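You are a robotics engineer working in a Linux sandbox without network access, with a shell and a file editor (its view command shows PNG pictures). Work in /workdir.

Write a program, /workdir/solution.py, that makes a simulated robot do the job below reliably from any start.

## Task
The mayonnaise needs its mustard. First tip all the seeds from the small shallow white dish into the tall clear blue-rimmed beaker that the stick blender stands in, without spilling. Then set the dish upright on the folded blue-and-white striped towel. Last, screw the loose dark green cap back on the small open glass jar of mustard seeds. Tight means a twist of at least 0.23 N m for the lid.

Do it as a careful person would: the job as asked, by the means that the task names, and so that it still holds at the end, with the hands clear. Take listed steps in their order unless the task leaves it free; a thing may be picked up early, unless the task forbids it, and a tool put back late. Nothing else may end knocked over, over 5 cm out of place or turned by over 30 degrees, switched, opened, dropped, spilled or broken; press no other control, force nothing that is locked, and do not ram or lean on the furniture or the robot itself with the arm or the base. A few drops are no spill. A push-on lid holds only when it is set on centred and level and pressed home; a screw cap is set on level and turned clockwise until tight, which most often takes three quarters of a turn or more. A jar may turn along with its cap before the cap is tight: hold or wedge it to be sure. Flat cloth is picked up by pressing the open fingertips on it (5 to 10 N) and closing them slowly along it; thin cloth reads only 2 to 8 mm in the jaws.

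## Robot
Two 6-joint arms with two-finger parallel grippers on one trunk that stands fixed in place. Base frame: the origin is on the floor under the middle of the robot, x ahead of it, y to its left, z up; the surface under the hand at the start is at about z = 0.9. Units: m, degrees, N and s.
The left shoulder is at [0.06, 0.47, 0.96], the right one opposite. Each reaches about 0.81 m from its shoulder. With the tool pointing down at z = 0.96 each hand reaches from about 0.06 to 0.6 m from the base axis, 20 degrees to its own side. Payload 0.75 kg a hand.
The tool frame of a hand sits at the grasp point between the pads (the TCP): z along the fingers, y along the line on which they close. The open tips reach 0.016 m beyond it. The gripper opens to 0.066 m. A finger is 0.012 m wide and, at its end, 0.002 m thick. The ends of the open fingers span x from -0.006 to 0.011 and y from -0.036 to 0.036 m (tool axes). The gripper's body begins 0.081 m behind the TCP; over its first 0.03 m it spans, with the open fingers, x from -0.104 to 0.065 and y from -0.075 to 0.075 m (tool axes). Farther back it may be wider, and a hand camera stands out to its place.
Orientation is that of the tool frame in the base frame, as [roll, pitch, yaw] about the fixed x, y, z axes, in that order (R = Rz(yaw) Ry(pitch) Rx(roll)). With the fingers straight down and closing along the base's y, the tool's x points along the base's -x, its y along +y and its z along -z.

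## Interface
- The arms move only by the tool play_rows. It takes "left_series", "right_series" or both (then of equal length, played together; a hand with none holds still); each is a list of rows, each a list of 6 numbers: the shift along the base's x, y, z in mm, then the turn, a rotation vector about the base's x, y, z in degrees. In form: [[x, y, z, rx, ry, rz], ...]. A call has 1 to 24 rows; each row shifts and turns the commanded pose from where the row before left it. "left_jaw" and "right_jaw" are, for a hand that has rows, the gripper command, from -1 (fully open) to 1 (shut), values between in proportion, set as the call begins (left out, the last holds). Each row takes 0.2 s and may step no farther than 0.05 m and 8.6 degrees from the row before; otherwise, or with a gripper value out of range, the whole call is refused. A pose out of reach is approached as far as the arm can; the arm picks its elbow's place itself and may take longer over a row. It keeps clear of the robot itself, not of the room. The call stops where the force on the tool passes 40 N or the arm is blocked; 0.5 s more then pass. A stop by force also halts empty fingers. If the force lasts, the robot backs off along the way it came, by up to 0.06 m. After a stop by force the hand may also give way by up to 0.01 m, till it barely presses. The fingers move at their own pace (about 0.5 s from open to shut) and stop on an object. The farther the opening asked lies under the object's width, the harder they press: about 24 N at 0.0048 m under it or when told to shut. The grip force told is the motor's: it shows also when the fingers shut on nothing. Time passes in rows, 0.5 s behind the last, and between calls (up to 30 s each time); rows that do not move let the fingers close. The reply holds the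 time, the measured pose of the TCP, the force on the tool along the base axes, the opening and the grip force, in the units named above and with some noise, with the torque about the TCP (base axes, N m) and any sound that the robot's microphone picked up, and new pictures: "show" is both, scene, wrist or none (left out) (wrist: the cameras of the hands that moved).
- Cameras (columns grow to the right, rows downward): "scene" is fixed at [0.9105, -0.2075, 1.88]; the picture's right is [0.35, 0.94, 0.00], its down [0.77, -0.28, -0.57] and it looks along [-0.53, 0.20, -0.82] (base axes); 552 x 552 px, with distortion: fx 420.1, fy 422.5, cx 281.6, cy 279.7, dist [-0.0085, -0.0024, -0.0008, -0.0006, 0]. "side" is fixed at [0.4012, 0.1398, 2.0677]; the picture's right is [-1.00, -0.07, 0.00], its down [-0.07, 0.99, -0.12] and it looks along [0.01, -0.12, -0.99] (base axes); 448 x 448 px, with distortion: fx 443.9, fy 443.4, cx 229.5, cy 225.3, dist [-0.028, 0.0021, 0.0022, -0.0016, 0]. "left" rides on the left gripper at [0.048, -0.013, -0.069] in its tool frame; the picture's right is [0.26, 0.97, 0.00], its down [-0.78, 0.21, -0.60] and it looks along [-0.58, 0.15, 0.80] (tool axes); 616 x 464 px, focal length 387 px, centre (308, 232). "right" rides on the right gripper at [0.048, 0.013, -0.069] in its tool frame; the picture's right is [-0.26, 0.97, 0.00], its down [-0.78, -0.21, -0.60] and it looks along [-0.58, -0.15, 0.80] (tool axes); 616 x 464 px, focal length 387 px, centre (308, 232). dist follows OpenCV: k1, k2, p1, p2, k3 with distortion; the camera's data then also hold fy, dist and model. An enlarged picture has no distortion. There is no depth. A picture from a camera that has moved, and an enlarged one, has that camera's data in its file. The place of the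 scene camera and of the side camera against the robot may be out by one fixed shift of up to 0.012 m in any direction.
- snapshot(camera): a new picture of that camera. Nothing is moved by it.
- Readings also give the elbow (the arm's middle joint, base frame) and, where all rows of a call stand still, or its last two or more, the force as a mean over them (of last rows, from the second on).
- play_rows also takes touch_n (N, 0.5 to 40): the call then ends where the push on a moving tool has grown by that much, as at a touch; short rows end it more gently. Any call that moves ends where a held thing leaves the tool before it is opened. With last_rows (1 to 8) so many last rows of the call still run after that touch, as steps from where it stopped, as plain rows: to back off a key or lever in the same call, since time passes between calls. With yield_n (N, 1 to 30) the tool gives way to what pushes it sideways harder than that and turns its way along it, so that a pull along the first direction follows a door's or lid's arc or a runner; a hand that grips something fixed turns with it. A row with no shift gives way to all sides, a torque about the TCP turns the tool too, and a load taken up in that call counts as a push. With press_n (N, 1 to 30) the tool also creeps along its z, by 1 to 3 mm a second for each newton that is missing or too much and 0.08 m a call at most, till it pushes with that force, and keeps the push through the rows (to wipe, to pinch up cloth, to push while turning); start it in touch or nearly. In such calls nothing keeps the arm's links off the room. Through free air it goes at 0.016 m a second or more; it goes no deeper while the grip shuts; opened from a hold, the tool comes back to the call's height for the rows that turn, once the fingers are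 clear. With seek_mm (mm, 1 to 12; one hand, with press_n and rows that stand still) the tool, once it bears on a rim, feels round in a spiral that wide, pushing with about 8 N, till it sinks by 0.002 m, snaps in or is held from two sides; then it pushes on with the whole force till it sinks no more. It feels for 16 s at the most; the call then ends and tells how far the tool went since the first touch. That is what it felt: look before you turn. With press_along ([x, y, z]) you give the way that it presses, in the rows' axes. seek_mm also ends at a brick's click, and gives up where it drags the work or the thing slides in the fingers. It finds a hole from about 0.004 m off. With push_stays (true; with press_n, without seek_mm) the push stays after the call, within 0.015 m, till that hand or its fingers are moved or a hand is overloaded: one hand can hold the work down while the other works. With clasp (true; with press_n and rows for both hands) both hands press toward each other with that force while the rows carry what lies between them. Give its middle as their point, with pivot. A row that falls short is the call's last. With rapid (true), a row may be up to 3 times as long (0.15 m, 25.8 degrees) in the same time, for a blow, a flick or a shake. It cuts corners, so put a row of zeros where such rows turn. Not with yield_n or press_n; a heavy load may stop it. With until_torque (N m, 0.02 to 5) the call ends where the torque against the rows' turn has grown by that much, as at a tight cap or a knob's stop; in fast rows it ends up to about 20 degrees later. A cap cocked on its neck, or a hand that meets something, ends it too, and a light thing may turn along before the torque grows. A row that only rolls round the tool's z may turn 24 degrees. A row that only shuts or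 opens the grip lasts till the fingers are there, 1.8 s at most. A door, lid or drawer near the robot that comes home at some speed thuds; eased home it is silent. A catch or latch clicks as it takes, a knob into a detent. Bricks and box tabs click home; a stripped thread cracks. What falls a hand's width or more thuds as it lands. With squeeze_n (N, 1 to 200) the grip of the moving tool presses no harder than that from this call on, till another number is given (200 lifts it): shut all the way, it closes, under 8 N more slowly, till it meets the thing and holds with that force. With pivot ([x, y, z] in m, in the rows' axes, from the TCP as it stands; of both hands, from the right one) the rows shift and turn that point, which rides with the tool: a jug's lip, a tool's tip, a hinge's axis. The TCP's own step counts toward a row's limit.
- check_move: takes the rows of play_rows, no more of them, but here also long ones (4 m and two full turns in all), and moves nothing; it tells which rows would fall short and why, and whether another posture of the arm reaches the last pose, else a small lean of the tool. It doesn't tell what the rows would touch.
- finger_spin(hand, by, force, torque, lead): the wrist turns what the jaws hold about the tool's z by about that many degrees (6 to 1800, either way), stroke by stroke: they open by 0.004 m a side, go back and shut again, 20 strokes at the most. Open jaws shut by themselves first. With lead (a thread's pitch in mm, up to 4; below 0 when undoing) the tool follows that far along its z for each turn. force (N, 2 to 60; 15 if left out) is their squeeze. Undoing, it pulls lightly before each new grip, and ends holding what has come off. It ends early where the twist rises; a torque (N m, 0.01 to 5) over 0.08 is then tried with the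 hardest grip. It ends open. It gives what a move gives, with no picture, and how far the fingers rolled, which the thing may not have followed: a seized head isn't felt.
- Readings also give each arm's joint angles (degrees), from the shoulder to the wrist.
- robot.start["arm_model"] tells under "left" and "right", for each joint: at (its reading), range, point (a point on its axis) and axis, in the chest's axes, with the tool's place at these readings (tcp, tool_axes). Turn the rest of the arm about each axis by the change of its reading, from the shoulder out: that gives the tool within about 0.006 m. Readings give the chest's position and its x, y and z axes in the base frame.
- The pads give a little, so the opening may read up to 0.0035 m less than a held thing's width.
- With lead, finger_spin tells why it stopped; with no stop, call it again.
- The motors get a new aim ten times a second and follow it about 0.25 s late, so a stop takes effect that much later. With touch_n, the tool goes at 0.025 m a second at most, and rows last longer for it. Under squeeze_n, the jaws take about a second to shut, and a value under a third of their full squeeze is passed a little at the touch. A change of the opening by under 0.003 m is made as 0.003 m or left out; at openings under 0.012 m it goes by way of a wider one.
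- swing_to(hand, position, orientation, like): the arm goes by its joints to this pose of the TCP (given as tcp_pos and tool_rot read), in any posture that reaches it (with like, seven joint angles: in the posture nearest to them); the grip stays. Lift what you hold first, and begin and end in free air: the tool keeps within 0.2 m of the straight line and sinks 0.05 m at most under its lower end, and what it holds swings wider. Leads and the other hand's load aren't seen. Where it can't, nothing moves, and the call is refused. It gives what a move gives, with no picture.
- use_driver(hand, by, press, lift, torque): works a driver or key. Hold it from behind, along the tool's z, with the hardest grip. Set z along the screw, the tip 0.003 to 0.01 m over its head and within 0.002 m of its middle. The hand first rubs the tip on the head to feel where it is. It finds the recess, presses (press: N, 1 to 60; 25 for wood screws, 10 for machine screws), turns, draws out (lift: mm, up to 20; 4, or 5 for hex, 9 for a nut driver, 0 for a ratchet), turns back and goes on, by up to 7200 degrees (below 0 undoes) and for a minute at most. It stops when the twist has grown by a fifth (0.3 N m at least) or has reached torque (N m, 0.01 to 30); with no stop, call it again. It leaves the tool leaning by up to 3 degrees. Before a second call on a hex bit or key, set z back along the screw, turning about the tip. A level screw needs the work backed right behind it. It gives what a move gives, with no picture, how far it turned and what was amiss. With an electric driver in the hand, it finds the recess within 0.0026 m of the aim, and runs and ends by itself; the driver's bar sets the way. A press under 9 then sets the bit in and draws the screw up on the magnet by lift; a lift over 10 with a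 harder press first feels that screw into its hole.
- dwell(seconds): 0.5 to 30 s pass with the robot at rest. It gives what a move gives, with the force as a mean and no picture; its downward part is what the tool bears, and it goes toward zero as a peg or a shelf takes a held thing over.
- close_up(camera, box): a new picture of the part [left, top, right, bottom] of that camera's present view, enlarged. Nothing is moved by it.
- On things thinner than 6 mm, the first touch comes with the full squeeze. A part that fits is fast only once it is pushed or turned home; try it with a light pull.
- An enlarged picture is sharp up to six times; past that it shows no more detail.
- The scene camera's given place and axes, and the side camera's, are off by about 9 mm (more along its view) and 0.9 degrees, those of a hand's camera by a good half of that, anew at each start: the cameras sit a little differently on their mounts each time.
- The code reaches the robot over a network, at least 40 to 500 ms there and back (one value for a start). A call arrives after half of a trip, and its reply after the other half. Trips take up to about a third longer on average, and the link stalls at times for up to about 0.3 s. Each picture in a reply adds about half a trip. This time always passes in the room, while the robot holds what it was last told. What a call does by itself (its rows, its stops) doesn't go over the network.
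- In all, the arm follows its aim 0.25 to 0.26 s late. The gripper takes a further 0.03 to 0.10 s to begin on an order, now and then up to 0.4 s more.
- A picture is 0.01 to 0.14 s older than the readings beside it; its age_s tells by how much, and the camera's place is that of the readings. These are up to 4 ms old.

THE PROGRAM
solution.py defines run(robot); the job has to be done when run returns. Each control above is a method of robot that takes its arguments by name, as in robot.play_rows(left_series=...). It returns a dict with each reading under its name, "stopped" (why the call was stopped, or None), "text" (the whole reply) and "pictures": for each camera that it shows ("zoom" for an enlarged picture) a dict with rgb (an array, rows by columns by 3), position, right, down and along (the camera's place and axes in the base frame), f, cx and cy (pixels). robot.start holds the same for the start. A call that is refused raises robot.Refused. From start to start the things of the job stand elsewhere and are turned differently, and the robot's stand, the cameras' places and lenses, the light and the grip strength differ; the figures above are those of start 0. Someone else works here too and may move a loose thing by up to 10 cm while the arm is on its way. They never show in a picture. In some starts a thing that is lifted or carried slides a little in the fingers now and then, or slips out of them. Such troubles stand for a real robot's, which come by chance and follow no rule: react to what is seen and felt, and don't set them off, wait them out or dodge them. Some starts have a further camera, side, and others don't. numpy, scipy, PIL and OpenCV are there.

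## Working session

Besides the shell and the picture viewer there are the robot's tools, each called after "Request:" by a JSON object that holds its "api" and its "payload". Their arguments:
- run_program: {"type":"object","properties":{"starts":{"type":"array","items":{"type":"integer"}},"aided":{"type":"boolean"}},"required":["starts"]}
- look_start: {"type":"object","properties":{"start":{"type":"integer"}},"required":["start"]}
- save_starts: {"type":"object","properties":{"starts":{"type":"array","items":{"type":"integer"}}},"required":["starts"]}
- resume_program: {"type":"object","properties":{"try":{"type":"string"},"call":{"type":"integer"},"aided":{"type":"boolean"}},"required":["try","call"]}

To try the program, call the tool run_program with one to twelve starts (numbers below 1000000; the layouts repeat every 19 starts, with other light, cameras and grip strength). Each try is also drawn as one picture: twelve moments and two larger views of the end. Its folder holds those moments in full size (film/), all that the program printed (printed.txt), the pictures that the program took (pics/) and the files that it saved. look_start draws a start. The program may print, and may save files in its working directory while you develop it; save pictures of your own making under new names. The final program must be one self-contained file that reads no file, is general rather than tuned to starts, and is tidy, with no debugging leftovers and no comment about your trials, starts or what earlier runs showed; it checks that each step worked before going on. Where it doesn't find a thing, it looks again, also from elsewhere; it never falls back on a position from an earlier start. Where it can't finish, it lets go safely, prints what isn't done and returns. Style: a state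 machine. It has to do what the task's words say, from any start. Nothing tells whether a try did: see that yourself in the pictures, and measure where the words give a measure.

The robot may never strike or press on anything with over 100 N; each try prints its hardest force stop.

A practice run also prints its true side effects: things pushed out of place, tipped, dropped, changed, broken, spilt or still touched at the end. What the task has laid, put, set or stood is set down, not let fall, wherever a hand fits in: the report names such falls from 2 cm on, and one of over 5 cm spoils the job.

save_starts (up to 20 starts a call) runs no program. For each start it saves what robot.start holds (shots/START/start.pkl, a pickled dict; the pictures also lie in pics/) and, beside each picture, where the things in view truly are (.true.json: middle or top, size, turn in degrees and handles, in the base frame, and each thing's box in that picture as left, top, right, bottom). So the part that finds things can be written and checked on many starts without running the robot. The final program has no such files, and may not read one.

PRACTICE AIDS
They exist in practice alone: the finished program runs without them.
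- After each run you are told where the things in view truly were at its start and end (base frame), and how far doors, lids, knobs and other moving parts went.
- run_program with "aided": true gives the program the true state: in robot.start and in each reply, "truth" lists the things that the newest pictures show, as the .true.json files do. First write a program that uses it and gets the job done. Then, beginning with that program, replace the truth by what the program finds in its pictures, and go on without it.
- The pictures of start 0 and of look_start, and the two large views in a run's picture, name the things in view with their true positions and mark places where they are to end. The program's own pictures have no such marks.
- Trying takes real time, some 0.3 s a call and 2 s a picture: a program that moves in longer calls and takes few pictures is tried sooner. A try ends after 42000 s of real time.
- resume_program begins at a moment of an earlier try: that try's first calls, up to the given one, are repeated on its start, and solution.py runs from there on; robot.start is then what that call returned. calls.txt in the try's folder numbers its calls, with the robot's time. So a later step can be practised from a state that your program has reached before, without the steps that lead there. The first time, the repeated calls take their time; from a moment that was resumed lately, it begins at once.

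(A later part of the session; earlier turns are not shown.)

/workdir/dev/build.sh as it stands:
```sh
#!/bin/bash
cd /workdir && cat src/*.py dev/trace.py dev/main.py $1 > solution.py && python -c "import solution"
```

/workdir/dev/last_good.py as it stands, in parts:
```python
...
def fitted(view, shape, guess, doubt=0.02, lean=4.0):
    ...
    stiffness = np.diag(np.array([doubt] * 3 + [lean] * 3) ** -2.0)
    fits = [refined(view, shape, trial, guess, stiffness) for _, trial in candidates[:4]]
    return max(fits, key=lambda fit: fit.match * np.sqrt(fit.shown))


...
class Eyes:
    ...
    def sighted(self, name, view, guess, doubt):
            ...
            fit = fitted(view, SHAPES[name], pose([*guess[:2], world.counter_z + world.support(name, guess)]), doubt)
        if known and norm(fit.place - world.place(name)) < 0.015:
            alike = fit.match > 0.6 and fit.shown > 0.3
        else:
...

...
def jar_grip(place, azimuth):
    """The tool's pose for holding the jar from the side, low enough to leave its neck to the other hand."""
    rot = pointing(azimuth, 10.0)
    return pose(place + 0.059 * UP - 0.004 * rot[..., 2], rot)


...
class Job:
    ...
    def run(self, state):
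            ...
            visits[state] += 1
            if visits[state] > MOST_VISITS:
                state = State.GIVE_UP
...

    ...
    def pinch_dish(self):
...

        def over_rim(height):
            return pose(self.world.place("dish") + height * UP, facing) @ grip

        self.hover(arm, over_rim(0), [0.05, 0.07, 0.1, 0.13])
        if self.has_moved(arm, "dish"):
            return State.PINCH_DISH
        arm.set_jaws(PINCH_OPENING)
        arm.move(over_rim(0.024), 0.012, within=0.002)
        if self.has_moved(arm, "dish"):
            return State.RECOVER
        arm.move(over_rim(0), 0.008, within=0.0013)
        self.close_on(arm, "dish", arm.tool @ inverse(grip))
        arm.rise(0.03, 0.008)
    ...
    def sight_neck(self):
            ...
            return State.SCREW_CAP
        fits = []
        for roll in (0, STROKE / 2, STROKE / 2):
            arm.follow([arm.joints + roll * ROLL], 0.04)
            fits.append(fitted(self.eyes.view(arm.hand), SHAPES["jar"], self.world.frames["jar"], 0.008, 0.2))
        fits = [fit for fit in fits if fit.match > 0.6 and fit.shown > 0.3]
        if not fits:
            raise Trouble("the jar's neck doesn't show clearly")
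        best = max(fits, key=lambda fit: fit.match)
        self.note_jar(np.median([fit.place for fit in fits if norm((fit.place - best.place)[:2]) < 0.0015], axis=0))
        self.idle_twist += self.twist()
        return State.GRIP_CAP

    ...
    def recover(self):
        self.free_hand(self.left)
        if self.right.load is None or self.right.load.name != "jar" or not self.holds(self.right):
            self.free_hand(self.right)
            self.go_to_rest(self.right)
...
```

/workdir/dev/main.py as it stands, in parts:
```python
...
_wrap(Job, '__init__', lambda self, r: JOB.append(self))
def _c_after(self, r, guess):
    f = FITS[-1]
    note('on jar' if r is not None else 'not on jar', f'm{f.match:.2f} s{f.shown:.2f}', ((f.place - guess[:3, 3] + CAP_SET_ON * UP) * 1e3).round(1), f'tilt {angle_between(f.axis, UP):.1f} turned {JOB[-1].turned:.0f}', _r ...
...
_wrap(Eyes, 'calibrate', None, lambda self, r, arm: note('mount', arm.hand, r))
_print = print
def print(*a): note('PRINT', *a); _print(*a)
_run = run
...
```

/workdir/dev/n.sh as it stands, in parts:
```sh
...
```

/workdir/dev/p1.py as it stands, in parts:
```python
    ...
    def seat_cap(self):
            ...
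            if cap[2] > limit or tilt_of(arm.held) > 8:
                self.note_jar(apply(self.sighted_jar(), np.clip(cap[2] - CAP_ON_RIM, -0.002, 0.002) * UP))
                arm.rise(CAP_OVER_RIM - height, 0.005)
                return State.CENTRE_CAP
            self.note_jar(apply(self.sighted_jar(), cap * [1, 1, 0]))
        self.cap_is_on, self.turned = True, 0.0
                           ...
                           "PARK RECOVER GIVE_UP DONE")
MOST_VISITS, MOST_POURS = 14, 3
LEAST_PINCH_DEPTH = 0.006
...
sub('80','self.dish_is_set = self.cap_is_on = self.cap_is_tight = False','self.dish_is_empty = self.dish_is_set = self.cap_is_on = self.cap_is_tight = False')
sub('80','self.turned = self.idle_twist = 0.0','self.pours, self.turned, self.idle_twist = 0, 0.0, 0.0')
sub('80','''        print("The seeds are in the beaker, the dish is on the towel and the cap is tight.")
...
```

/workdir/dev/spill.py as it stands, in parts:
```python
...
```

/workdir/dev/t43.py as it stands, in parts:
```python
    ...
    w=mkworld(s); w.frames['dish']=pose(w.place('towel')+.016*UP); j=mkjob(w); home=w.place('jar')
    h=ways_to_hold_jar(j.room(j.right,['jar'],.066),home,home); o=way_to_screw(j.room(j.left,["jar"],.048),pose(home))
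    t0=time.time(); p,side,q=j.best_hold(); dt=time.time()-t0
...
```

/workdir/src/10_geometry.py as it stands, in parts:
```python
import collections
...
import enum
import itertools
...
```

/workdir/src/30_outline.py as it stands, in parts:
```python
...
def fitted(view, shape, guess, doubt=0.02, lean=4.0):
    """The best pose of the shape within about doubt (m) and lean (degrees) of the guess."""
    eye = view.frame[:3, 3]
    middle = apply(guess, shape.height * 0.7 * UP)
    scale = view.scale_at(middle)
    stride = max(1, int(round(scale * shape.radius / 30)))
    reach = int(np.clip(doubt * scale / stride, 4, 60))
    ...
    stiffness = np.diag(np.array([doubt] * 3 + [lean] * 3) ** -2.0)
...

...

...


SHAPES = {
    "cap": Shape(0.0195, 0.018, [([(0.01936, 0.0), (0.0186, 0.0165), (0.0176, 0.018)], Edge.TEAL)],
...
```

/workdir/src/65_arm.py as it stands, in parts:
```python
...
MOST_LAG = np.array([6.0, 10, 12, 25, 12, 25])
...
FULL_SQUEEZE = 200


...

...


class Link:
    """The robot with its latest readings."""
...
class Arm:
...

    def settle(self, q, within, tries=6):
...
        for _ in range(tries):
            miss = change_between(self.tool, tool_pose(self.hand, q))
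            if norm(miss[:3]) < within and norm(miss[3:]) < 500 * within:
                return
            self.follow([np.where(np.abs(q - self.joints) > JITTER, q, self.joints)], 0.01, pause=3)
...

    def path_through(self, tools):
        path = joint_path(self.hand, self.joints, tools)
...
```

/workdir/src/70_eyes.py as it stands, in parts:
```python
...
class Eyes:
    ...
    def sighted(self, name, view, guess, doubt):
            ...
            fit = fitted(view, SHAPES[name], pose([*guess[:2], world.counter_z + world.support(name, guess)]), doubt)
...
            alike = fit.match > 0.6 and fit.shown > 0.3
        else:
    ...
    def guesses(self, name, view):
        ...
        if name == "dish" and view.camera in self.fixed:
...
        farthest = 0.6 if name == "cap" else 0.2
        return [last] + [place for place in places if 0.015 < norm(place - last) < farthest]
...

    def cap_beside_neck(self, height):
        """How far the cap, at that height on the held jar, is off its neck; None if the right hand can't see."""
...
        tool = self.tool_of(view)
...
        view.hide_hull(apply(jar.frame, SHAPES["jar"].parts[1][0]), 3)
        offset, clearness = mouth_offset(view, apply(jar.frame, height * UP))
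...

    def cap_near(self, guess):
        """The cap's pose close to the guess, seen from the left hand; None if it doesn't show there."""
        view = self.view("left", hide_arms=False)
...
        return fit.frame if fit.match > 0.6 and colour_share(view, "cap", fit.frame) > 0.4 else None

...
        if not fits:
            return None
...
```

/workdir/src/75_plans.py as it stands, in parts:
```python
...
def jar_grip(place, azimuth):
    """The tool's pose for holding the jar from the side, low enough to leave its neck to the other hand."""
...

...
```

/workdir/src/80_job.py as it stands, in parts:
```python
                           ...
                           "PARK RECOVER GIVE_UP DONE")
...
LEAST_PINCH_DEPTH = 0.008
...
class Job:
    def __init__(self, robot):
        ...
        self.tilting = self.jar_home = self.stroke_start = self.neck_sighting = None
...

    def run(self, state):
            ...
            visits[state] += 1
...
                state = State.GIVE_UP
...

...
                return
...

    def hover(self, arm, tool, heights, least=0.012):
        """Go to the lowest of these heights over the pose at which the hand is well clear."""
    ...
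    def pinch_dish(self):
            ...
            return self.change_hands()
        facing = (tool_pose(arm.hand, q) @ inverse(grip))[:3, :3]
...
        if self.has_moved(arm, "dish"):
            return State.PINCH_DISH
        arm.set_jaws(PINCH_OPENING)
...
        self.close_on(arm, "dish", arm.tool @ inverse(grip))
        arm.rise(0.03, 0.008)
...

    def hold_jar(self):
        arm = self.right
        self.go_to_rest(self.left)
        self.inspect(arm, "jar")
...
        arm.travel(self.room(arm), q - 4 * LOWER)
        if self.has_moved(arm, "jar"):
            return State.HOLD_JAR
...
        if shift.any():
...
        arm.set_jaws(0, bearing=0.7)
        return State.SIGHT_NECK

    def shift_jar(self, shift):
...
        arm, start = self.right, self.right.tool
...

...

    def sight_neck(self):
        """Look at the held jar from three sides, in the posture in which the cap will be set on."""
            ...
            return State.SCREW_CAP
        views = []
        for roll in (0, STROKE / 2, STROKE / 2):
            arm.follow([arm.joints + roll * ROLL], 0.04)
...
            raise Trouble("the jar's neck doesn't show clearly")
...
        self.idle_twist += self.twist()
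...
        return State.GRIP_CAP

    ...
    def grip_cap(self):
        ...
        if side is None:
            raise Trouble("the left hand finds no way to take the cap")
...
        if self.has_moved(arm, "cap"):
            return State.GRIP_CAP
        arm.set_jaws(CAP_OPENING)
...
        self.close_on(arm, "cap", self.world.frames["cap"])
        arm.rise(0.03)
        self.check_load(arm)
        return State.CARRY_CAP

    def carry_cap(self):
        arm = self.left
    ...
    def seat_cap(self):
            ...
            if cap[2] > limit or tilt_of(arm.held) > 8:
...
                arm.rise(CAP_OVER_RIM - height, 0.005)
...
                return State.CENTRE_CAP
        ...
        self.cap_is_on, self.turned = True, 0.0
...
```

```bash
cd /workdir && cat > dev/e10.py <<'E'
exec(open('/workdir/dev/ed.py').read())
# --- fitted: refine the guess itself too
sub('30','''    fits = [refined(view, shape, trial, guess, stiffness) for _, trial in candidates[:4]]
    return max(fits, key=lambda fit: fit.match * np.sqrt(fit.shown))''',
'''    fits = [refined(view, shape, trial, guess, stiffness) for trial in [trial for _, trial in candidates[:5]] + [guess]]
    return max(fits, key=lambda fit: fit.match * fit.shown ** 0.3)''')
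# --- settle with a limit on the push
sub('65','FULL_SQUEEZE = 200\n','MOST_PUSH = 0.02    # how far the aim may get ahead of a hand that is held back\nFULL_SQUEEZE = 200\n')
sub('65','''class Link:''','''class HeldBack(Trouble):
    """A hand has met something on its way."""


class Link:''')
redef('65','settle','''
    def settle(self, q, within, tries=6):
        """Creep up on the posture until the tool is that close to its place. Ease off if it doesn't get on."""
        lag = self.aim - self.trailing * SLACK - self.joints_read
        for _ in range(tries):
            miss = change_between(self.tool, tool_pose(self.hand, q))
            if norm(miss[:3]) < within and norm(miss[3:]) < 500 * within:
                return
            self.follow([np.where(np.abs(q - self.joints) > JITTER, q, self.joints)], 0.01, pause=3)
            eased = self.joints_read + self.trailing * SLACK + lag
            if norm(change_between(*tool_pose(self.hand, np.array([eased, self.aim])))[:3]) > MOST_PUSH:
                self.play(np.linspace(self.aim, eased, 6))
                raise HeldBack(f"something is in the way of the {self.hand} hand")
''')
# --- eyes
sub('70','''        if known and norm(fit.place - world.place(name)) < 0.015:
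''','''        if known and norm(fit.place - world.place(name)) < (doubt + 0.003 if view.camera in HANDS else 0.015):
''')
sub('70','''            eye = view.frame[:3, 3]
            sight = apply(fitted(view, SHAPES[name], pose(last), 0.12, 1.0).frame, 0.02 * UP) - eye
            places.insert(0, eye + sight * (last[2] + 0.02 - eye[2]) / sight[2] - 0.02 * UP)
''','''            places.insert(0, foot_at_height(view, fitted(view, SHAPES[name], pose(last), 0.12, 1.0), 0.02, last[2]))
''')
sub('30','''SHAPES = {''','''def foot_at_height(view, fit, level, z):
    """Where the fitted thing stands if its foot is at height z and its axis shows truly at that level over it."""
    return view.at_height(view.project(apply(fit.frame, level * UP)), z + level) - level * UP


SHAPES = {''')
redef('70','cap_beside_neck','''
    def cap_beside_neck(self, height):
        """How far the cap, at that height on the held jar, is off its neck; None if the right hand can't see."""
        view, arm = self.view("right", hide_arms=False), self.arms["right"]
        tool = self.tool_of(view)
        jar = fitted(view, SHAPES["jar"], tool @ arm.load.frame, 0.006, 3.0)
        if jar.match > 0.7:
            arm.load = arm.load._replace(frame=inverse(tool) @ jar.frame)
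        view.hide_hull(apply(jar.frame, SHAPES["jar"].parts[1][0]), 3)
        offset, clearness = mouth_offset(view, apply(jar.frame, height * UP))
        return offset if jar.match > 0.5 and clearness > 0.36 and np.abs(offset).max() < 0.0065 else None
''')
redef('70','cap_near','''
    def cap_near(self, guess):
        """The cap's pose close to the guess, seen from the left hand; None if it doesn't show there."""
        view = self.view("left", hide_arms=False)
        fit = max((fitted(view, SHAPES["cap"], guess, 0.01, lean) for lean in (3.5, 8.0)), key=lambda fit: fit.match)
        return fit.frame if fit.match > 0.6 and colour_share(view, "cap", fit.frame) > 0.4 else None

    def jar_below(self, views):
        """Where the jar stands, by its neck in these views from above; None if that doesn't show clearly."""
        fits = {view: fitted(view, SHAPES["jar"], self.world.frames["jar"], 0.012, 0.2) for view in views}
        fits = {view: fit for view, fit in fits.items() if fit.match > 0.6 and fit.shown > 0.3}
        if not fits:
            return None
        z = self.world.counter_z
        z = np.clip(np.median([fit.place[2] for fit in fits.values()]), z - 0.0025, z + 0.0005)
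        places = {fit: foot_at_height(view, fit, 0.09, z) for view, fit in fits.items()}
        best = places[max(places, key=lambda fit: fit.match)]
        return np.median([place for place in places.values() if norm(place - best) < 0.002], axis=0)
''')
# --- plans
sub('75','''    rot = pointing(azimuth, 10.0)
    return pose(place + 0.059 * UP - 0.004 * rot[..., 2], rot)''','''    rot = pointing(azimuth, 8.0)
    return pose(place + 0.064 * UP - 0.005 * rot[..., 2], rot)''')
# --- job
sub('80','MOST_VISITS, MOST_POURS = 14, 3','MOST_VISITS, MOST_RECOVERIES, MOST_POURS, MOST_SEATINGS = 30, 10, 3, 6')
sub('80','''            if visits[state] > MOST_VISITS:''','''            if visits[state] > (MOST_RECOVERIES if state is State.RECOVER else MOST_VISITS):''')
sub('80','self.pours, self.turned, self.idle_twist = 0, 0.0, 0.0','self.pours, self.seatings, self.turned, self.idle_twist = 0, 0, 0.0, 0.0')
sub('80','''    def hover(self, arm, tool, heights, least=0.012):''','''    def line_up(self, arm, name, aim, doubt=0.012):
        """Take the hand to its aim, a function of the thing's place, until its camera confirms that it is there."""
        planned = self.world.place(name)
        for _ in range(4):
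            arm.move(aim(self.world.place(name)), 0.012, within=0.002)
            expected = apply(inverse(arm.tool), self.world.place(name) + SHAPES[name].height / 2 * UP)
            if not self.eyes.glance(arm, name, doubt) or norm(self.world.place(name) - planned) > 0.02:
                raise Trouble(f"the {name} isn't where the {arm.hand} hand was to take it")
            if norm(apply(arm.tool, expected) - SHAPES[name].height / 2 * UP - self.world.place(name)) < 0.004:
                return
        raise Trouble(f"the {arm.hand} hand can't line up with the {name}")

    def hover(self, arm, tool, heights, least=0.012):''')
sub('80','''        def over_rim(height):
            return pose(self.world.place("dish") + height * UP, facing) @ grip

        self.hover(arm, over_rim(0), [0.05, 0.07, 0.1, 0.13])
        if self.has_moved(arm, "dish"):
            return State.PINCH_DISH
        arm.set_jaws(PINCH_OPENING)
        arm.move(over_rim(0.024), 0.012, within=0.002)
        if self.has_moved(arm, "dish"):
            return State.RECOVER
        arm.move(over_rim(0), 0.008, within=0.0013)
''','''        self.hover(arm, tool_pose(arm.hand, q), [0.05, 0.07, 0.1, 0.13])
        if self.has_moved(arm, "dish"):
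            return State.PINCH_DISH
        arm.set_jaws(PINCH_OPENING)
        self.line_up(arm, "dish", lambda place: pose(place + 0.024 * UP, facing) @ grip)
        arm.move(pose(self.world.place("dish"), facing) @ grip, 0.008, within=0.0013)
''')
sub('80','''inverse(grip))[:3, :3]

        self.hover''','''inverse(grip))[:3, :3]
        self.hover''')
redef('80','hold_jar','''
    def hold_jar(self):
        arm = self.right
        self.go_to_rest(self.left)
        self.inspect(arm, "jar")
        work_place, side, q = self.best_hold()
        shift = work_place - self.world.place("jar")
        arm.travel(self.room(arm), q - 4 * LOWER)
        if self.has_moved(arm, "jar"):
            return State.HOLD_JAR
        self.line_up(arm, "jar", lambda place: before_jar(place, side), 0.03)
        self.line_up(arm, "jar", lambda place: jar_grip(place - 0.045 * heading(side) + 0.006 * UP, side))
        place = self.world.place("jar")
        if self.jar_home is None:
            self.jar_home = place
        arm.move(jar_grip(place + 0.006 * UP, side), 0.012, tries=0)
        arm.move(jar_grip(place, side), 0.006, within=0.0015)
        self.close_on(arm, "jar", pose(place))
        if shift.any():
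            place = self.shift_jar(shift)
            arm.move(jar_grip(place, side), 0.006, within=0.0015)
            self.close_on(arm, "jar", pose(place))
        arm.set_jaws(0, bearing=0.7)
        return State.SIGHT_NECK
''')
redef('80','shift_jar','''
    def shift_jar(self, shift):
        """Carry the held jar just over the counter and let go of it there; where it then stands."""
        arm, start = self.right, self.right.tool
        arm.move(shifted(start, 0.007 * UP), 0.005, within=0.004)
        arm.move(shifted(arm.tool, shift), 0.01, tries=0)
        with contextlib.suppress(HeldBack):
            arm.move(shifted(start, shift - 0.001 * UP), 0.005, within=0.0025)
        self.world.set_moved("jar", pose([*arm.held[:2, 3], self.world.counter_z]))
        self.let_jar_go()
        return self.world.place("jar")

    def let_jar_go(self):
        self.right.set_jaws(0, squeeze_n=2)
        self.right.let_go(FULL_OPENING)
''')
sub('10','import collections\n','import collections\nimport contextlib\n')
sub('80','''        fits = []
        for roll in (0, STROKE / 2, STROKE / 2):
            arm.follow([arm.joints + roll * ROLL], 0.04)
            fits.append(fitted(self.eyes.view(arm.hand), SHAPES["jar"], self.world.frames["jar"], 0.008, 0.2))
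        fits = [fit for fit in fits if fit.match > 0.6 and fit.shown > 0.3]
        if not fits:
            raise Trouble("the jar's neck doesn't show clearly")
        best = max(fits, key=lambda fit: fit.match)
        self.note_jar(np.median([fit.place for fit in fits if norm((fit.place - best.place)[:2]) < 0.0015], axis=0))
        self.idle_twist += self.twist()
''','''        views = []
        for roll in (0, STROKE / 2, STROKE / 2):
            arm.follow([arm.joints + roll * ROLL], 0.04)
            views.append(self.eyes.view(arm.hand))
        place = self.eyes.jar_below(views)
        if place is None:
            raise Trouble("the jar's neck doesn't show clearly")
        self.note_jar(place)
        self.idle_twist += self.twist()
        self.seatings = 0
''')
sub('80','''            raise Trouble("the left hand finds no way to take the cap")

        def over_cap(height):
            return shifted(cap_grip(self.world.frames["cap"], side, 0.0015), height * UP)

        self.hover(arm, over_cap(0), [0.035, 0.06, 0.1])
        if self.has_moved(arm, "cap"):
            return State.GRIP_CAP
        arm.set_jaws(CAP_OPENING)
        arm.move(over_cap(0.02), 0.012, within=0.002)
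        if self.has_moved(arm, "cap"):
            return State.RECOVER
        arm.move(over_cap(0), 0.008, within=0.0015)
''','''            raise Trouble("the left hand finds no way to take the cap")
        grip = cap_grip(pose(), side, 0.0015)
        self.hover(arm, self.world.frames["cap"] @ grip, [0.035, 0.06, 0.1])
        if self.has_moved(arm, "cap"):
            return State.GRIP_CAP
        arm.set_jaws(CAP_OPENING)
        self.line_up(arm, "cap", lambda place: pose(place + 0.02 * UP) @ grip)
        arm.move(self.world.frames["cap"] @ grip, 0.008, within=0.0015)
''')
sub('80','''                self.note_jar(apply(self.sighted_jar(), np.clip(cap[2] - CAP_ON_RIM, -0.002, 0.002) * UP))
                arm.rise(CAP_OVER_RIM - height, 0.005)
                return State.CENTRE_CAP
''','''                self.note_jar(apply(self.sighted_jar(), np.clip(cap[2] - CAP_ON_RIM, -0.002, 0.003) * UP))
                arm.rise(CAP_OVER_RIM - height, 0.005)
                self.seatings += 1
                if self.seatings == MOST_SEATINGS:
                    raise Trouble("the cap doesn't go over the neck")
                return State.CENTRE_CAP
''')
sub('80','''            self.shift_jar(back)
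        arm.set_jaws(0, squeeze_n=2)
        arm.let_go(FULL_OPENING)
''','''            self.shift_jar(back)
        else:
            self.let_jar_go()
''')
sub('80','''        if self.right.load is None or self.right.load.name != "jar" or not self.holds(self.right):
''','''        if not (self.cap_is_on and self.right.load and self.right.load.name == "jar" and self.holds(self.right)):
            self.go_to_rest(self.left)
''')
E
python dev/e10.py && dev/build.sh && python -c "exec(open('/workdir/dev/lib.py').read())" && timeout 500 python dev/t43.py 2>&1 | cut -c1-12,34- | tail -20
```

```text
0 [0.31 0.01f hold 1.2 [136.   0. -46.   0.] -> 0.04 side 0 [136.   0. -46.   0.] 1.2s
1 [0.29 0.02f hold 1.2 [138.   0. -47.  -0.] -> 0.03 side 0 [138.   0. -47.  -0.] 1.1s
2 [0.34 0.05f hold 1.2 [126.  -0. -42.   0.] -> 0.01 side 0 [126.  -0. -42.   0.] 1.7s
3 [0.33 0.110 hold 1.6 [112.  39. -42. -27.] -> 0.00 side -15 [112.  39. -42. -27.] 2.2s
4 [0.48 0.15f hold 1.5 [ 84.  -0. -24.   0.] -> 0.09 side 0 [ 84.  -0. -24.   0.] 0.6s
5 [0.41 0.1 f hold 1.2 [106.   0. -34.  -0.] -> 0.03 side 0 [106.   0. -34.  -0.] 2.1s
6 [0.34 0.2 0 hold 1.3 [ 91.  -0. -27.   0.] -> 0.00 side 0 [ 91.  -0. -27.   0.] 1.8s
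7 [0.28 0.180 hold 1.2 [104.   0. -33.   0.] -> 0.00 side 0 [104.   0. -33.   0.] 1.7s
8 [0.34 0.130 hold 1.2 [110.  -0. -36.   0.] -> 0.00 side 0 [110.  -0. -36.   0.] 2.0s
9 [0.31 0.210 hold 1.2 [ 94.  -0. -28.   0.] -> 0.00 side 0 [ 94.  -0. -28.   0.] 1.5s
10 [0.37 0.0.3 hold 1.2 [116.   0. -38.   0.] -> 0.01 side 0 [116.   0. -38.   0.] 1.9s
11 [0.34 0.0.0 hold 1.2 [121.  -0. -40.   0.] -> 0.00 side 0 [121.  -0. -40.   0.] 1.8s
12 [ 0.41 -0 inf hold 1.6 [125.  38. -48. -23.] -> 0.10 side -22 [121.  53. -52. -32.] 1.1s
13 [ 0.36 -0 inf hold 1.2 [134.   0. -46.  -0.] -> 0.07 side 0 [134.   0. -46.  -0.] 1.4s
14 [0.36 0.1.0 hold 1.2 [110.  -0. -35.   0.] -> 0.00 side 0 [110.  -0. -35.   0.] 2.0s
15 [0.36 0.1.0 hold 1.2 [101.  -0. -31.  -0.] -> 0.00 side 0 [101.  -0. -31.  -0.] 2.4s
16 [0.32 0.1.0 hold 1.4 [117.  20. -40. -14.] -> 0.00 side -8 [117.  20. -40. -14.] 1.8s
17 [0.29 0.1.0 hold 1.2 [108.  -0. -35.   0.] -> 0.00 side 0 [108.  -0. -35.   0.] 1.7s
18 [0.37 0.1.0 hold 1.2 [104.  -0. -33.  -0.] -> 0.00 side 0 [104.  -0. -33.  -0.] 2.4s
```

```bash
cd /workdir && python - <<'E'
exec(open('dev/ed.py').read())
sub('dev/main.py','_print = print\n','''_LAG = []
def _st_after(self, r, *a, **k):
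    d = norm(change_between(*tool_pose(self.hand, np.array([self.joints_read + self.trailing * SLACK + _LAG[-1], self.aim])))[:3])
    if d > 0.009: note('windup', self.hand, round(d * 1e3))
_wrap(Arm, 'settle', lambda self, *a, **k: _LAG.append(self.aim - self.trailing * SLACK - self.joints_read), _st_after)
_wrap(Job, 'line_up', lambda self, arm, name, *a: note('line up', name))
def _jb(self, r, views):
    note('neck', r, f'counter {self.world.counter_z:.4f}', *[f'm{f.match:.2f} s{f.shown:.2f} {((f.place - r) * 1e3).round(1) if r is not None else f.place}' for f in FITS[-3:]])
_wrap(Eyes, 'jar_below', None, _jb)
_print = print
''')
sub('dev/main.py','''def _c_after(self, r, guess):
    f = FITS[-1]''','''def _c_after(self, r, guess):
    f = max(FITS[-2:], key=lambda f: f.match)''')
E
dev/build.sh && python -m py_compile solution.py && echo ok
```

```text
ok
```

Request:
{"api": "run_program", "payload": {"starts": [40,41,42,44], "aided": true}}

```text
start 40: the program ran to its end; ended at 723 s after 412 calls; force stops 0; side effects: something was spilt; picture: runs/022_start40/film.png
truly, at the start (base frame, m): dish of mustard seeds middle [0.464, 0.113, 0.915], turned -144.0 degrees; blending beaker middle [0.643, 0.278, 0.977], turned -90.0 degrees; folded tea towel middle [0.41, -0.136, 0.908], turned -145.0 degrees; mustard seed jar middle [0.338, 0.052, 0.95], turned 164.0 degrees; lid middle [0.42, 0.25, 0.909], turned -90.0 degrees; top drawer middle [0.479, 0.365, 0.78], slid to 0.0 (shut 0.0, open 0.475); blender turbo key middle [0.695, 0.296, 1.203], slid to -0.0 (shut 0.0, open 0.002); blender shaft middle [0.67, 0.287, 1.0], turned -70.0 degrees; blender on key middle [0.701, 0.298, 1.227], slid to -0.0 (shut 0.0, open 0.002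); pestle middle [0.63, -0.62, 0.919], turned -10.0 degrees; stick blender middle [0.719, 0.304, 1.171], turned -70.0 degrees
truly, at the end (base frame, m): dish of mustard seeds middle [0.396, -0.12, 0.932], turned -168.0 degrees; blending beaker middle [0.643, 0.278, 0.977], turned -90.0 degrees; folded tea towel middle [0.411, -0.136, 0.908], turned -144.0 degrees; mustard seed jar middle [0.334, 0.07, 0.95], turned 166.0 degrees; top drawer middle [0.479, 0.365, 0.78], slid to 0.0 (shut 0.0, open 0.475); blender turbo key middle [0.695, 0.296, 1.203], slid to -0.0 (shut 0.0, open 0.002); lid middle [0.334, 0.07, 0.995], turned -160.0 degrees; blender shaft middle [0.67, 0.287, 1.0], turned -70.0 degrees; blender on key middle [0.701, 0.298, 1.227], slid to -0.0 (shut 0.0, open 0.002); pestle middle [0.63, -0.62, 0.919], turned -10.0 degrees; stick blender middle [0.719, 0.304, 1.171], turned -70.0 degrees
truly, parts that move: top drawer slides from 0 (shut) to 475 (open) mm: 0 at the start, 0 to 0 on the way, 0 at the end; blender turbo key slides from 0 (shut) to 2 (open) mm: -0 at the start, -0 to -0 on the way, -0 at the end; blender on key slides from 0 (shut) to 2 (open) mm: -0 at the start, -0 to -0 on the way, -0 at the end; speed dial turns from 0 (shut) to 160 (open) degrees: 0 at the start, 0 to 0 on the way, 0 at the end; socket switch turns from -9 (shut) to 9 (open) degrees: 9 at the start, 9 to 9 on the way, 9 at the end; second drawer slides from 0 (shut) to 475 (open) mm: 0 at the start, 0 to 0 on the way, 0 at the end; double base unit drawer slides from 0 (shut) to 475 (open) mm: 0 at the start, 0 to 0 on the way, 0 at the end; third drawer slides from 0 (shut) to 475 (open) mm: 0 at the start, 0 to 0 on the way, 0 at the end
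SEAT_CAP: the cap doesn't go over the neck
The cap is tightened with 0.38 N m after 274 degrees.
Done: tipping all the seeds into the beaker.
Done: setting the dish on the towel.
Done: screwing the cap tight.

start 41: the program ran to its end; ended at 463 s after 281 calls; force stops 0; side effects: none; picture: runs/022_start41/film.png
truly, at the start (base frame, m): dish of mustard seeds middle [0.478, 0.094, 0.915], turned -9.0 degrees; blending beaker middle [0.643, 0.278, 0.977], turned -90.0 degrees; folded tea towel middle [0.337, -0.087, 0.908], turned 43.0 degrees; mustard seed jar middle [0.334, 0.106, 0.95], turned 172.0 degrees; lid middle [0.42, 0.25, 0.909], turned -90.0 degrees; top drawer middle [0.479, 0.365, 0.78], slid to 0.0 (shut 0.0, open 0.475); blender turbo key middle [0.695, 0.296, 1.203], slid to -0.0 (shut 0.0, open 0.002); blender shaft middle [0.67, 0.287, 1.0], turned -70.0 degrees; blender on key middle [0.701, 0.298, 1.227], slid to -0.0 (shut 0.0, open 0.002); stick blender middle [0.719, 0.304, 1.171], turned -70.0 degrees; pestle middle [0.63, -0.62, 0.919], turned -10.0 degrees
truly, at the end (base frame, m): dish of mustard seeds middle [0.337, -0.093, 0.932], turned 2.0 degrees; blending beaker middle [0.643, 0.278, 0.977], turned -90.0 degrees; folded tea towel middle [0.337, -0.087, 0.908], turned 43.0 degrees; mustard seed jar middle [0.339, 0.101, 0.95], turned 170.0 degrees; lid middle [0.339, 0.101, 0.995], turned 69.0 degrees; top drawer middle [0.479, 0.365, 0.78], slid to 0.0 (shut 0.0, open 0.475); blender turbo key middle [0.695, 0.296, 1.203], slid to -0.0 (shut 0.0, open 0.002); pestle middle [0.63, -0.62, 0.919], turned -10.0 degrees; blender shaft middle [0.67, 0.287, 1.0], turned -70.0 degrees; blender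 on key middle [0.701, 0.298, 1.227], slid to -0.0 (shut 0.0, open 0.002)
truly, parts that move: top drawer slides from 0 (shut) to 475 (open) mm: 0 at the start, 0 to 0 on the way, 0 at the end; blender turbo key slides from 0 (shut) to 2 (open) mm: -0 at the start, -0 to -0 on the way, -0 at the end; blender on key slides from 0 (shut) to 2 (open) mm: -0 at the start, -0 to -0 on the way, -0 at the end; speed dial turns from 0 (shut) to 160 (open) degrees: 0 at the start, 0 to 0 on the way, 0 at the end; socket switch turns from -9 (shut) to 9 (open) degrees: 9 at the start, 9 to 9 on the way, 9 at the end; second drawer slides from 0 (shut) to 475 (open) mm: 0 at the start, 0 to 0 on the way, 0 at the end; double base unit drawer slides from 0 (shut) to 475 (open) mm: 0 at the start, 0 to 0 on the way, 0 at the end; third drawer slides from 0 (shut) to 475 (open) mm: 0 at the start, 0 to 0 on the way, 0 at the end
The cap is tightened with 0.28 N m after 306 degrees.
Done: tipping all the seeds into the beaker.
Done: setting the dish on the towel.
Done: screwing the cap tight.

start 42: the program ran to its end; ended at 452 s after 276 calls; force stops 0; side effects: none; picture: runs/022_start42/film.png
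truly, at the start (base frame, m): dish of mustard seeds middle [0.44, 0.02, 0.915], turned 179.0 degrees; blending beaker middle [0.643, 0.228, 0.977], turned -90.0 degrees; folded tea towel middle [0.401, -0.237, 0.908], turned -152.0 degrees; mustard seed jar middle [0.484, 0.153, 0.95], turned -161.0 degrees; lid middle [0.42, 0.2, 0.909], turned -90.0 degrees; double base unit drawer middle [0.478, -0.337, 0.778], slid to 0.0 (shut 0.0, open 0.475); top drawer middle [0.479, 0.315, 0.78], slid to 0.0 (shut 0.0, open 0.475)
truly, at the end (base frame, m): dish of mustard seeds middle [0.406, -0.244, 0.932], turned 101.0 degrees; blending beaker middle [0.643, 0.228, 0.977], turned -90.0 degrees; folded tea towel middle [0.401, -0.237, 0.908], turned -152.0 degrees; mustard seed jar middle [0.475, 0.153, 0.95], turned -169.0 degrees; lid middle [0.475, 0.153, 0.995], turned 101.0 degrees; double base unit drawer middle [0.478, -0.337, 0.778], slid to 0.0 (shut 0.0, open 0.475)
truly, parts that move: double base unit drawer slides from 0 (shut) to 475 (open) mm: 0 at the start, 0 to 0 on the way, 0 at the end; top drawer slides from 0 (shut) to 475 (open) mm: 0 at the start, 0 to 0 on the way, 0 at the end; blender turbo key slides from 0 (shut) to 2 (open) mm: -0 at the start, -0 to -0 on the way, -0 at the end; blender on key slides from 0 (shut) to 2 (open) mm: -0 at the start, -0 to -0 on the way, -0 at the end; speed dial turns from 0 (shut) to 160 (open) degrees: 0 at the start, 0 to 0 on the way, 0 at the end; socket switch turns from -9 (shut) to 9 (open) degrees: 9 at the start, 9 to 9 on the way, 9 at the end
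The cap is tightened with 0.37 N m after 268 degrees.
Done: tipping all the seeds into the beaker.
Done: setting the dish on the towel.
Done: screwing the cap tight.

start 44: the program ran to its end; ended at 397 s after 242 calls; force stops 0; side effects: none; picture: runs/022_start44/film.png
truly, at the start (base frame, m): dish of mustard seeds middle [0.449, 0.107, 0.915], turned 160.0 degrees; blending beaker middle [0.643, 0.278, 0.977], turned -90.0 degrees; folded tea towel middle [0.393, -0.179, 0.908], turned -15.0 degrees; mustard seed jar middle [0.337, 0.205, 0.95], turned 151.0 degrees; lid middle [0.42, 0.25, 0.909], turned -90.0 degrees; top drawer middle [0.479, 0.365, 0.78], slid to 0.0 (shut 0.0, open 0.475); blender turbo key middle [0.695, 0.296, 1.203], slid to -0.0 (shut 0.0, open 0.002); blender shaft middle [0.67, 0.287, 1.0], turned -70.0 degrees; blender on key middle [0.701, 0.298, 1.227], slid to -0.0 (shut 0.0, open 0.002); stick blender middle [0.719, 0.304, 1.171], turned -70.0 degrees; pestle middle [0.63, -0.62, 0.919], turned -10.0 degrees
truly, at the end (base frame, m): dish of mustard seeds middle [0.38, -0.182, 0.932], turned 154.0 degrees; blending beaker middle [0.643, 0.278, 0.977], turned -90.0 degrees; folded tea towel middle [0.393, -0.179, 0.908], turned -15.0 degrees; mustard seed jar middle [0.337, 0.203, 0.95], turned 145.0 degrees; lid middle [0.337, 0.203, 0.995], turned -157.0 degrees; blender turbo key middle [0.695, 0.296, 1.203], slid to -0.0 (shut 0.0, open 0.002); top drawer middle [0.479, 0.365, 0.78], slid to 0.0 (shut 0.0, open 0.475); blender on key middle [0.701, 0.298, 1.227], slid to -0.0 (shut 0.0, open 0.002); blender shaft middle [0.67, 0.287, 1.0], turned -70.0 degrees; stick blender middle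 [0.719, 0.304, 1.171], turned -70.0 degrees
truly, parts that move: top drawer slides from 0 (shut) to 475 (open) mm: 0 at the start, 0 to 0 on the way, 0 at the end; blender turbo key slides from 0 (shut) to 2 (open) mm: -0 at the start, -0 to -0 on the way, -0 at the end; blender on key slides from 0 (shut) to 2 (open) mm: -0 at the start, -0 to -0 on the way, -0 at the end; speed dial turns from 0 (shut) to 160 (open) degrees: 0 at the start, 0 to 0 on the way, 0 at the end; socket switch turns from -9 (shut) to 9 (open) degrees: 9 at the start, 9 to 9 on the way, 9 at the end; second drawer slides from 0 (shut) to 475 (open) mm: 0 at the start, 0 to 0 on the way, 0 at the end; double base unit drawer slides from 0 (shut) to 475 (open) mm: 0 at the start, 0 to 0 on the way, 0 at the end; third drawer slides from 0 (shut) to 475 (open) mm: 0 at the start, 0 to 0 on the way, 0 at the end
The cap is tightened with 0.39 N m after 269 degrees.
Done: tipping all the seeds into the beaker.
Done: setting the dish on the towel.
Done: screwing the cap tight.
```

```bash
cd /workdir && W=170 dev/n.sh 022_start40 PINCH_DISH "===== RECOVER" | head -130
```

```text
[28] ===== PINCH_DISH t 31.600
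[33] line up dish
[41] held dish m0.90 s0.26 w2.3 F34 depth 11.6 [0.468 0.109 0.935] tilt 2 | [0.466, 0.109, 0.931] yaw -146 tilt 5
[41] ===== CARRY_DISH t 57.100
[45] held dish m0.74 s0.21 w2.0 F33 depth 13.8 [0.566 0.239 1.102] tilt 2 | [0.569, 0.238, 1.089] yaw -115 tilt 6
[48] ===== POUR t 64.500
[51] held dish m0.72 s0.34 w2.0 F33 depth 10.4 [0.609 0.231 1.113] tilt 52 | [0.611, 0.225, 1.108] yaw -114 tilt 54
[55] held dish m0.66 s0.21 w1.6 F33 depth 13.3 [0.564 0.24  1.1  ] tilt 1 | [0.566, 0.239, 1.088] yaw -114 tilt 5
[56] seeds left 0.000
[56] ===== SET_DISH t 88.200
[57] held dish m0.69 s0.20 w1.6 F33 depth 13.9 [0.564 0.24  1.101] tilt 2 | [0.566, 0.239, 1.088] yaw -114 tilt 5
[60] held dish m0.74 s0.32 w1.6 F33 depth 10.4 [ 0.398 -0.116  0.964] tilt 3 | [0.396, -0.119, 0.957] yaw -166 tilt 4
[67] ===== CHECK_DISH t 106.700
[73] ===== HOLD_JAR t 118.600
[82] line up jar
[86] line up jar
[108] ===== SIGHT_NECK t 185.900
[114] not on jar m0.77 s1.00 [ 1.6  3.5 72.3] tilt 2.6 turned 0 | true [ 84. 182.   0.] tilt 0 rel yaw 106 jar yaw 164 tilt 0 z 0.95
[120] neck [0.3382 0.0663 0.9005] counter 0.9016 m0.87 s0.66 [-0.   0.1 -0.4] m0.99 s0.59 [0.1 0.1 0. ] m0.89 s0.61 [-0.3  0.4  0.2]
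[120] twist 0.02(106,164)
[120] ===== GRIP_CAP t 204.900
[125] line up cap
[133] held cap m1.00 s0.77 w37.4 F33 [-0.2  0.1 21. ] [0.424 0.246 0.937] tilt 1 | [0.422, 0.248, 0.936] yaw -89 tilt 0
[133] ===== CARRY_CAP t 227.200
[135] held cap m1.00 s0.77 w37.4 F32 [-1.1  0.1 20.9] [0.338 0.066 1.028] tilt 1 | [0.336, 0.069, 1.027] yaw 4 tilt 1
[135] ===== CENTRE_CAP t 232.800
[139] cap at [ -0.4  -0.2 103.7] m1.00 tilt 0 in hand [-1.   0.1 20.9] | true [  0.  -1. 103.] tilt 0 rel yaw -160 jar yaw 164 tilt 0 z 0.95
[140] mouth [-7.  -6.2] clear 0.48 jar m0.85 s0.41 [0.2 0.4] z 0.9023
[142] cap at [  0.1   0.1 103.5] m1.00 tilt 0 in hand [-1.   0.  20.9] | true [  1.   0. 103.] tilt 0 rel yaw -160 jar yaw 164 tilt 0 z 0.95
[143] mouth [-5.8 -4.8] clear 0.37 jar m0.81 s0.41 [-0.1  0.1] z 0.9034
[145] cap at [ -0.4  -0.4 103.3] m0.99 tilt 0 in hand [-1.1  0.  20.9] | true [  6.   4. 103.] tilt 1 rel yaw -160 jar yaw 164 tilt 0 z 0.95
[146] mouth [3.  1.6] clear 0.22 jar m0.84 s0.43 [-0.6 -0.7] z 0.9062
[148] cap at [ -0.4  -0.3 103.9] m0.98 tilt 0 in hand [-1.1  0.1 20.9] | true [  6.   4. 103.] tilt 0 rel yaw -160 jar yaw 164 tilt 0 z 0.95
[149] mouth [-0.4 -1.2] clear 0.21 jar m0.85 s0.40 [-0.  -0.1] z 0.9027
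[149] ===== SEAT_CAP t 248.100
[151] cap at [  0.1   0.4 100.7] m0.99 tilt 1 in hand [-1.1  0.1 20.9] | true [  7.   5. 100.] tilt 1 rel yaw -160 jar yaw 164 tilt 0 z 0.95
[151] stir 1.700
[153] cap at [  0.1   1.8 100.9] m0.98 tilt 1 in hand [-1.1  0.1 20.9] | true [  7.   6. 100.] tilt 1 rel yaw -160 jar yaw 164 tilt 0 z 0.95
[153] stir 3.200
[155] cap at [  1.4   1.5 100.9] m0.99 tilt 1 in hand [-1.1  0.1 20.9] | true [  8.   6. 100.] tilt 1 rel yaw -160 jar yaw 164 tilt 0 z 0.95
[156] ===== CENTRE_CAP t 265.900
[158] cap at [  0.1   0.8 103. ] m0.98 tilt 0 in hand [-1.1  0.1 20.9] | true [  7.   5. 103.] tilt 0 rel yaw -160 jar yaw 164 tilt 0 z 0.95
[159] mouth [2.  0.8] clear 0.15 jar m0.83 s0.43 [-0.6 -0.6] z 0.9064
[161] cap at [ -0.   -0.2 103. ] m0.97 tilt 0 in hand [-1.1  0.1 20.9] | true [  6.   4. 103.] tilt 0 rel yaw -160 jar yaw 164 tilt 0 z 0.95
[162] mouth [-1.6 -1.6] clear 0.18 jar m0.85 s0.40 [-0.2 -0.7] z 0.9013
[166] cap at [  1.1   0.5 103.3] m1.00 tilt 0 in hand [-1.1  0.1 20.9] | true [  8.   5. 104.] tilt 0 rel yaw -160 jar yaw 164 tilt 0 z 0.95
[167] mouth [-0.6 -1.4] clear 0.24 jar m0.83 s0.40 [-0.3 -0.6] z 0.9014
[171] cap at [  0.5  -0.1 104.7] m0.98 tilt 0 in hand [-1.1  0.  20.9] | true [  7.   4. 105.] tilt 0 rel yaw -160 jar yaw 164 tilt 0 z 0.95
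[172] mouth [3.4 1.6] clear 0.30 jar m0.81 s0.43 [-0.7 -0.7] z 0.9065
[172] ===== SEAT_CAP t 283.400
[174] cap at [-0.8 -0.7 99.6] m0.99 tilt 1 in hand [-1.1  0.  20.9] | true [  5.   4. 100.] tilt 1 rel yaw -160 jar yaw 164 tilt 0 z 0.95
[174] stir 1.700
[176] cap at [-1.2  1.1 99.6] m1.00 tilt 1 in hand [-1.1  0.1 20.9] | true [  5.   6. 100.] tilt 1 rel yaw -160 jar yaw 164 tilt 0 z 0.95
[176] stir 3.200
[178] cap at [ -1.7   2.3 100.5] m0.99 tilt 1 in hand [-1.1  0.1 20.9] | true [  5.   7. 101.] tilt 0 rel yaw -160 jar yaw 164 tilt 0 z 0.95
[179] ===== CENTRE_CAP t 301.400
[183] cap at [ -0.2  -0.4 100.7] m0.98 tilt 0 in hand [-1.1  0.1 20.9] | true [  6.   4. 102.] tilt 0 rel yaw -160 jar yaw 164 tilt 0 z 0.95
[184] mouth [-2.6 -3. ] clear 0.18 jar m0.85 s0.40 [-0.2 -0.6] z 0.9014
[186] cap at [  0.2   0.5 103.1] m0.99 tilt 0 in hand [-1.1  0.1 20.9] | true [  7.   5. 104.] tilt 0 rel yaw -160 jar yaw 164 tilt 0 z 0.95
[187] mouth [-2.4 -2.8] clear 0.18 jar m0.83 s0.40 [-0.2 -0.6] z 0.9018
[191] cap at [ -0.7  -0.4 101.1] m0.98 tilt 0 in hand [-1.1  0.1 20.9] | true [  6.   4. 102.] tilt 0 rel yaw -160 jar yaw 164 tilt 0 z 0.95
[192] mouth [-3.4 -3.6] clear 0.16 jar m0.84 s0.40 [-0.2 -0.6] z 0.9022
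[194] cap at [ -0.3  -0.4 103.7] m0.98 tilt 0 in hand [-1.   0.1 20.8] | true [  6.   4. 105.] tilt 0 rel yaw -160 jar yaw 164 tilt 0 z 0.95
[195] mouth [2. 1.] clear 0.24 jar m0.83 s0.44 [-0.6 -0.9] z 0.9060
[195] ===== SEAT_CAP t 318.900
[197] cap at [ 1.5  0.4 99.3] m0.99 tilt 1 in hand [-1.1  0.  20.9] | true [  8.   5. 100.] tilt 1 rel yaw -160 jar yaw 164 tilt 0 z 0.95
[197] stir 1.700
[199] cap at [ 1.1  0.5 99.3] m0.98 tilt 1 in hand [-1.1  0.  20.9] | true [  7.   5. 100.] tilt 1 rel yaw -160 jar yaw 164 tilt 0 z 0.95
[199] stir 3.200
[201] cap at [ 1.4  1.7 99.9] m0.99 tilt 1 in hand [-1.1  0.1 20.9] | true [  8.   6. 101.] tilt 1 rel yaw -160 jar yaw 164 tilt 0 z 0.95
[202] ===== CENTRE_CAP t 336.700
[204] cap at [  0.9   0.3 103.8] m0.99 tilt 0 in hand [-1.1  0.1 20.9] | true [  7.   5. 105.] tilt 0 rel yaw -160 jar yaw 164 tilt 0 z 0.95
[205] mouth [-0.4 -1.2] clear 0.24 jar m0.84 s0.40 [-0.2 -0.4] z 0.9019
[207] cap at [  0.    0.2 103. ] m0.98 tilt 0 in hand [-1.1  0.1 20.9] | true [  6.   5. 104.] tilt 0 rel yaw -160 jar yaw 164 tilt 0 z 0.95
[208] mouth [-1.6 -1.6] clear 0.17 jar m0.82 s0.40 [-0.2 -0.6] z 0.9015
[212] cap at [  0.2  -0.9 101.5] m0.98 tilt 0 in hand [-1.1  0.  20.9] | true [  7.   4. 102.] tilt 0 rel yaw -160 jar yaw 164 tilt 0 z 0.95
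[213] mouth [2.8 0.8] clear 0.25 jar m0.82 s0.44 [-0.6 -0.7] z 0.9064
[217] cap at [  0.2   0.2 101.3] m0.98 tilt 0 in hand [-1.1  0.1 20.9] | true [  6.   5. 102.] tilt 0 rel yaw -160 jar yaw 164 tilt 0 z 0.95
[218] mouth [2.2 1.4] clear 0.16 jar m0.84 s0.43 [-0.5 -0.6] z 0.9065
[218] ===== SEAT_CAP t 354.100
[220] cap at [ 0.2 -0.1 99.5] m0.97 tilt 1 in hand [-1.1  0.1 20.9] | true [  7.   5. 100.] tilt 1 rel yaw -160 jar yaw 164 tilt 0 z 0.95
[220] stir 1.700
[222] cap at [-0.8  0.4 99.4] m0.99 tilt 1 in hand [-1.1  0.1 20.9] | true [  6.   5. 100.] tilt 1 rel yaw -160 jar yaw 164 tilt 0 z 0.95
[222] stir 3.200
[224] cap at [ 0.   0.2 99.7] m0.99 tilt 1 in hand [-1.1  0.  20.9] | true [  6.   5. 101.] tilt 1 rel yaw -160 jar yaw 164 tilt 0 z 0.95
[225] ===== CENTRE_CAP t 371.900
[227] cap at [ -0.7  -0.4 104. ] m0.99 tilt 0 in hand [-1.1  0.1 20.9] | true [  6.   4. 104.] tilt 0 rel yaw -160 jar yaw 164 tilt 0 z 0.95
[228] mouth [-2.  -2.8] clear 0.20 jar m0.82 s0.40 [-0.1 -0.3] z 0.9024
[232] cap at [  0.4   0.1 102.5] m1.00 tilt 0 in hand [-1.1  0.1 20.9] | true [  7.   5. 103.] tilt 0 rel yaw -160 jar yaw 164 tilt 0 z 0.95
[233] mouth [3.2 1.2] clear 0.26 jar m0.82 s0.44 [-0.5 -0.5] z 0.9068
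[236] cap at [  0.5   0.7 103.1] m0.99 tilt 0 in hand [-1.1  0.1 20.9] | true [  7.   5. 104.] tilt 0 rel yaw -160 jar yaw 164 tilt 0 z 0.95
[237] mouth [-1.4 -1.6] clear 0.18 jar m0.80 s0.40 [-0.2 -0.5] z 0.9017
[241] cap at [  0.    0.4 102.7] m0.98 tilt 0 in hand [-1.1  0.1 20.9] | true [  7.   5. 103.] tilt 0 rel yaw -161 jar yaw 165 tilt 0 z 0.95
[242] mouth [-1.2 -1.6] clear 0.16 jar m0.84 s0.40 [-0.2 -0.6] z 0.9018
[242] ===== SEAT_CAP t 391.400
[244] cap at [-0.4  1.1 99.5] m0.98 tilt 0 in hand [-1.1  0.1 20.9] | true [  6.   5. 100.] tilt 1 rel yaw -161 jar yaw 165 tilt 0 z 0.95
[244] stir 1.700
[246] cap at [-0.1  1.8 99.8] m0.98 tilt 1 in hand [-1.1  0.1 20.9] | true [  6.   6. 100.] tilt 1 rel yaw -161 jar yaw 165 tilt 0 z 0.95
[246] stir 3.200
[248] cap at [ -0.5   3.5 100. ] m0.97 tilt 0 in hand [-1.1  0.1 20.9] | true [  6.   8. 101.] tilt 0 rel yaw -160 jar yaw 165 tilt 0 z 0.95
[249] ===== CENTRE_CAP t 409.400
[252] cap at [ -0.1  -1.  103.5] m0.97 tilt 0 in hand [-1.1  0.1 20.9] | true [  6.   4. 104.] tilt 0 rel yaw -161 jar yaw 165 tilt 0 z 0.95
[253] mouth [2.8 0.4] clear 0.33 jar m0.80 s0.44 [-0.6 -0.5] z 0.9072
[256] cap at [ -0.1   0.7 103.3] m0.98 tilt 0 in hand [-1.1  0.1 20.9] | true [  7.   5. 104.] tilt 0 rel yaw -161 jar yaw 165 tilt 0 z 0.95
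[257] mouth [2.4 1.4] clear 0.16 jar m0.84 s0.44 [-0.8 -0.7] z 0.9065
[261] cap at [ -0.1   0.1 103.7] m0.99 tilt 0 in hand [-1.1  0.1 20.9] | true [  7.   5. 104.] tilt 0 rel yaw -161 jar yaw 165 tilt 0 z 0.95
[262] mouth [3.2 1.4] clear 0.28 jar m0.81 s0.44 [-0.6 -0.5] z 0.9071
[265] cap at [ -0.5   0.3 104.4] m0.98 tilt 0 in hand [-1.   0.1 20.8] | true [  6.   5. 105.] tilt 0 rel yaw -161 jar yaw 165 tilt 0 z 0.95
[266] mouth [-1.4 -1.8] clear 0.18 jar m0.81 s0.40 [ 0.2 -0.1] z 0.9034
[266] ===== SEAT_CAP t 428.700
[268] cap at [ 0.4  0.9 99.7] m0.98 tilt 1 in hand [-1.1  0.  20.9] | true [  7.   5. 100.] tilt 1 rel yaw -161 jar yaw 165 tilt 0 z 0.95
[268] stir 1.700
[270] cap at [-0.5  1.  99.7] m0.99 tilt 1 in hand [-1.1  0.1 20.9] | true [  6.   6. 100.] tilt 1 rel yaw -161 jar yaw 165 tilt 0 z 0.95
[270] stir 3.200
[272] cap at [ 1.  -0.1 99.9] m0.98 tilt 1 in hand [-1.1  0.  20.9] | true [  7.   5. 100.] tilt 1 rel yaw -160 jar yaw 165 tilt 0 z 0.95
[273] PRINT SEAT_CAP: the cap doesn't go over the neck
[273] ===== RECOVER t 446.700
```

```bash
cd /workdir && python dev/spill.py '022*' 2>&1 | tail -3
```

```text
(no output)
```

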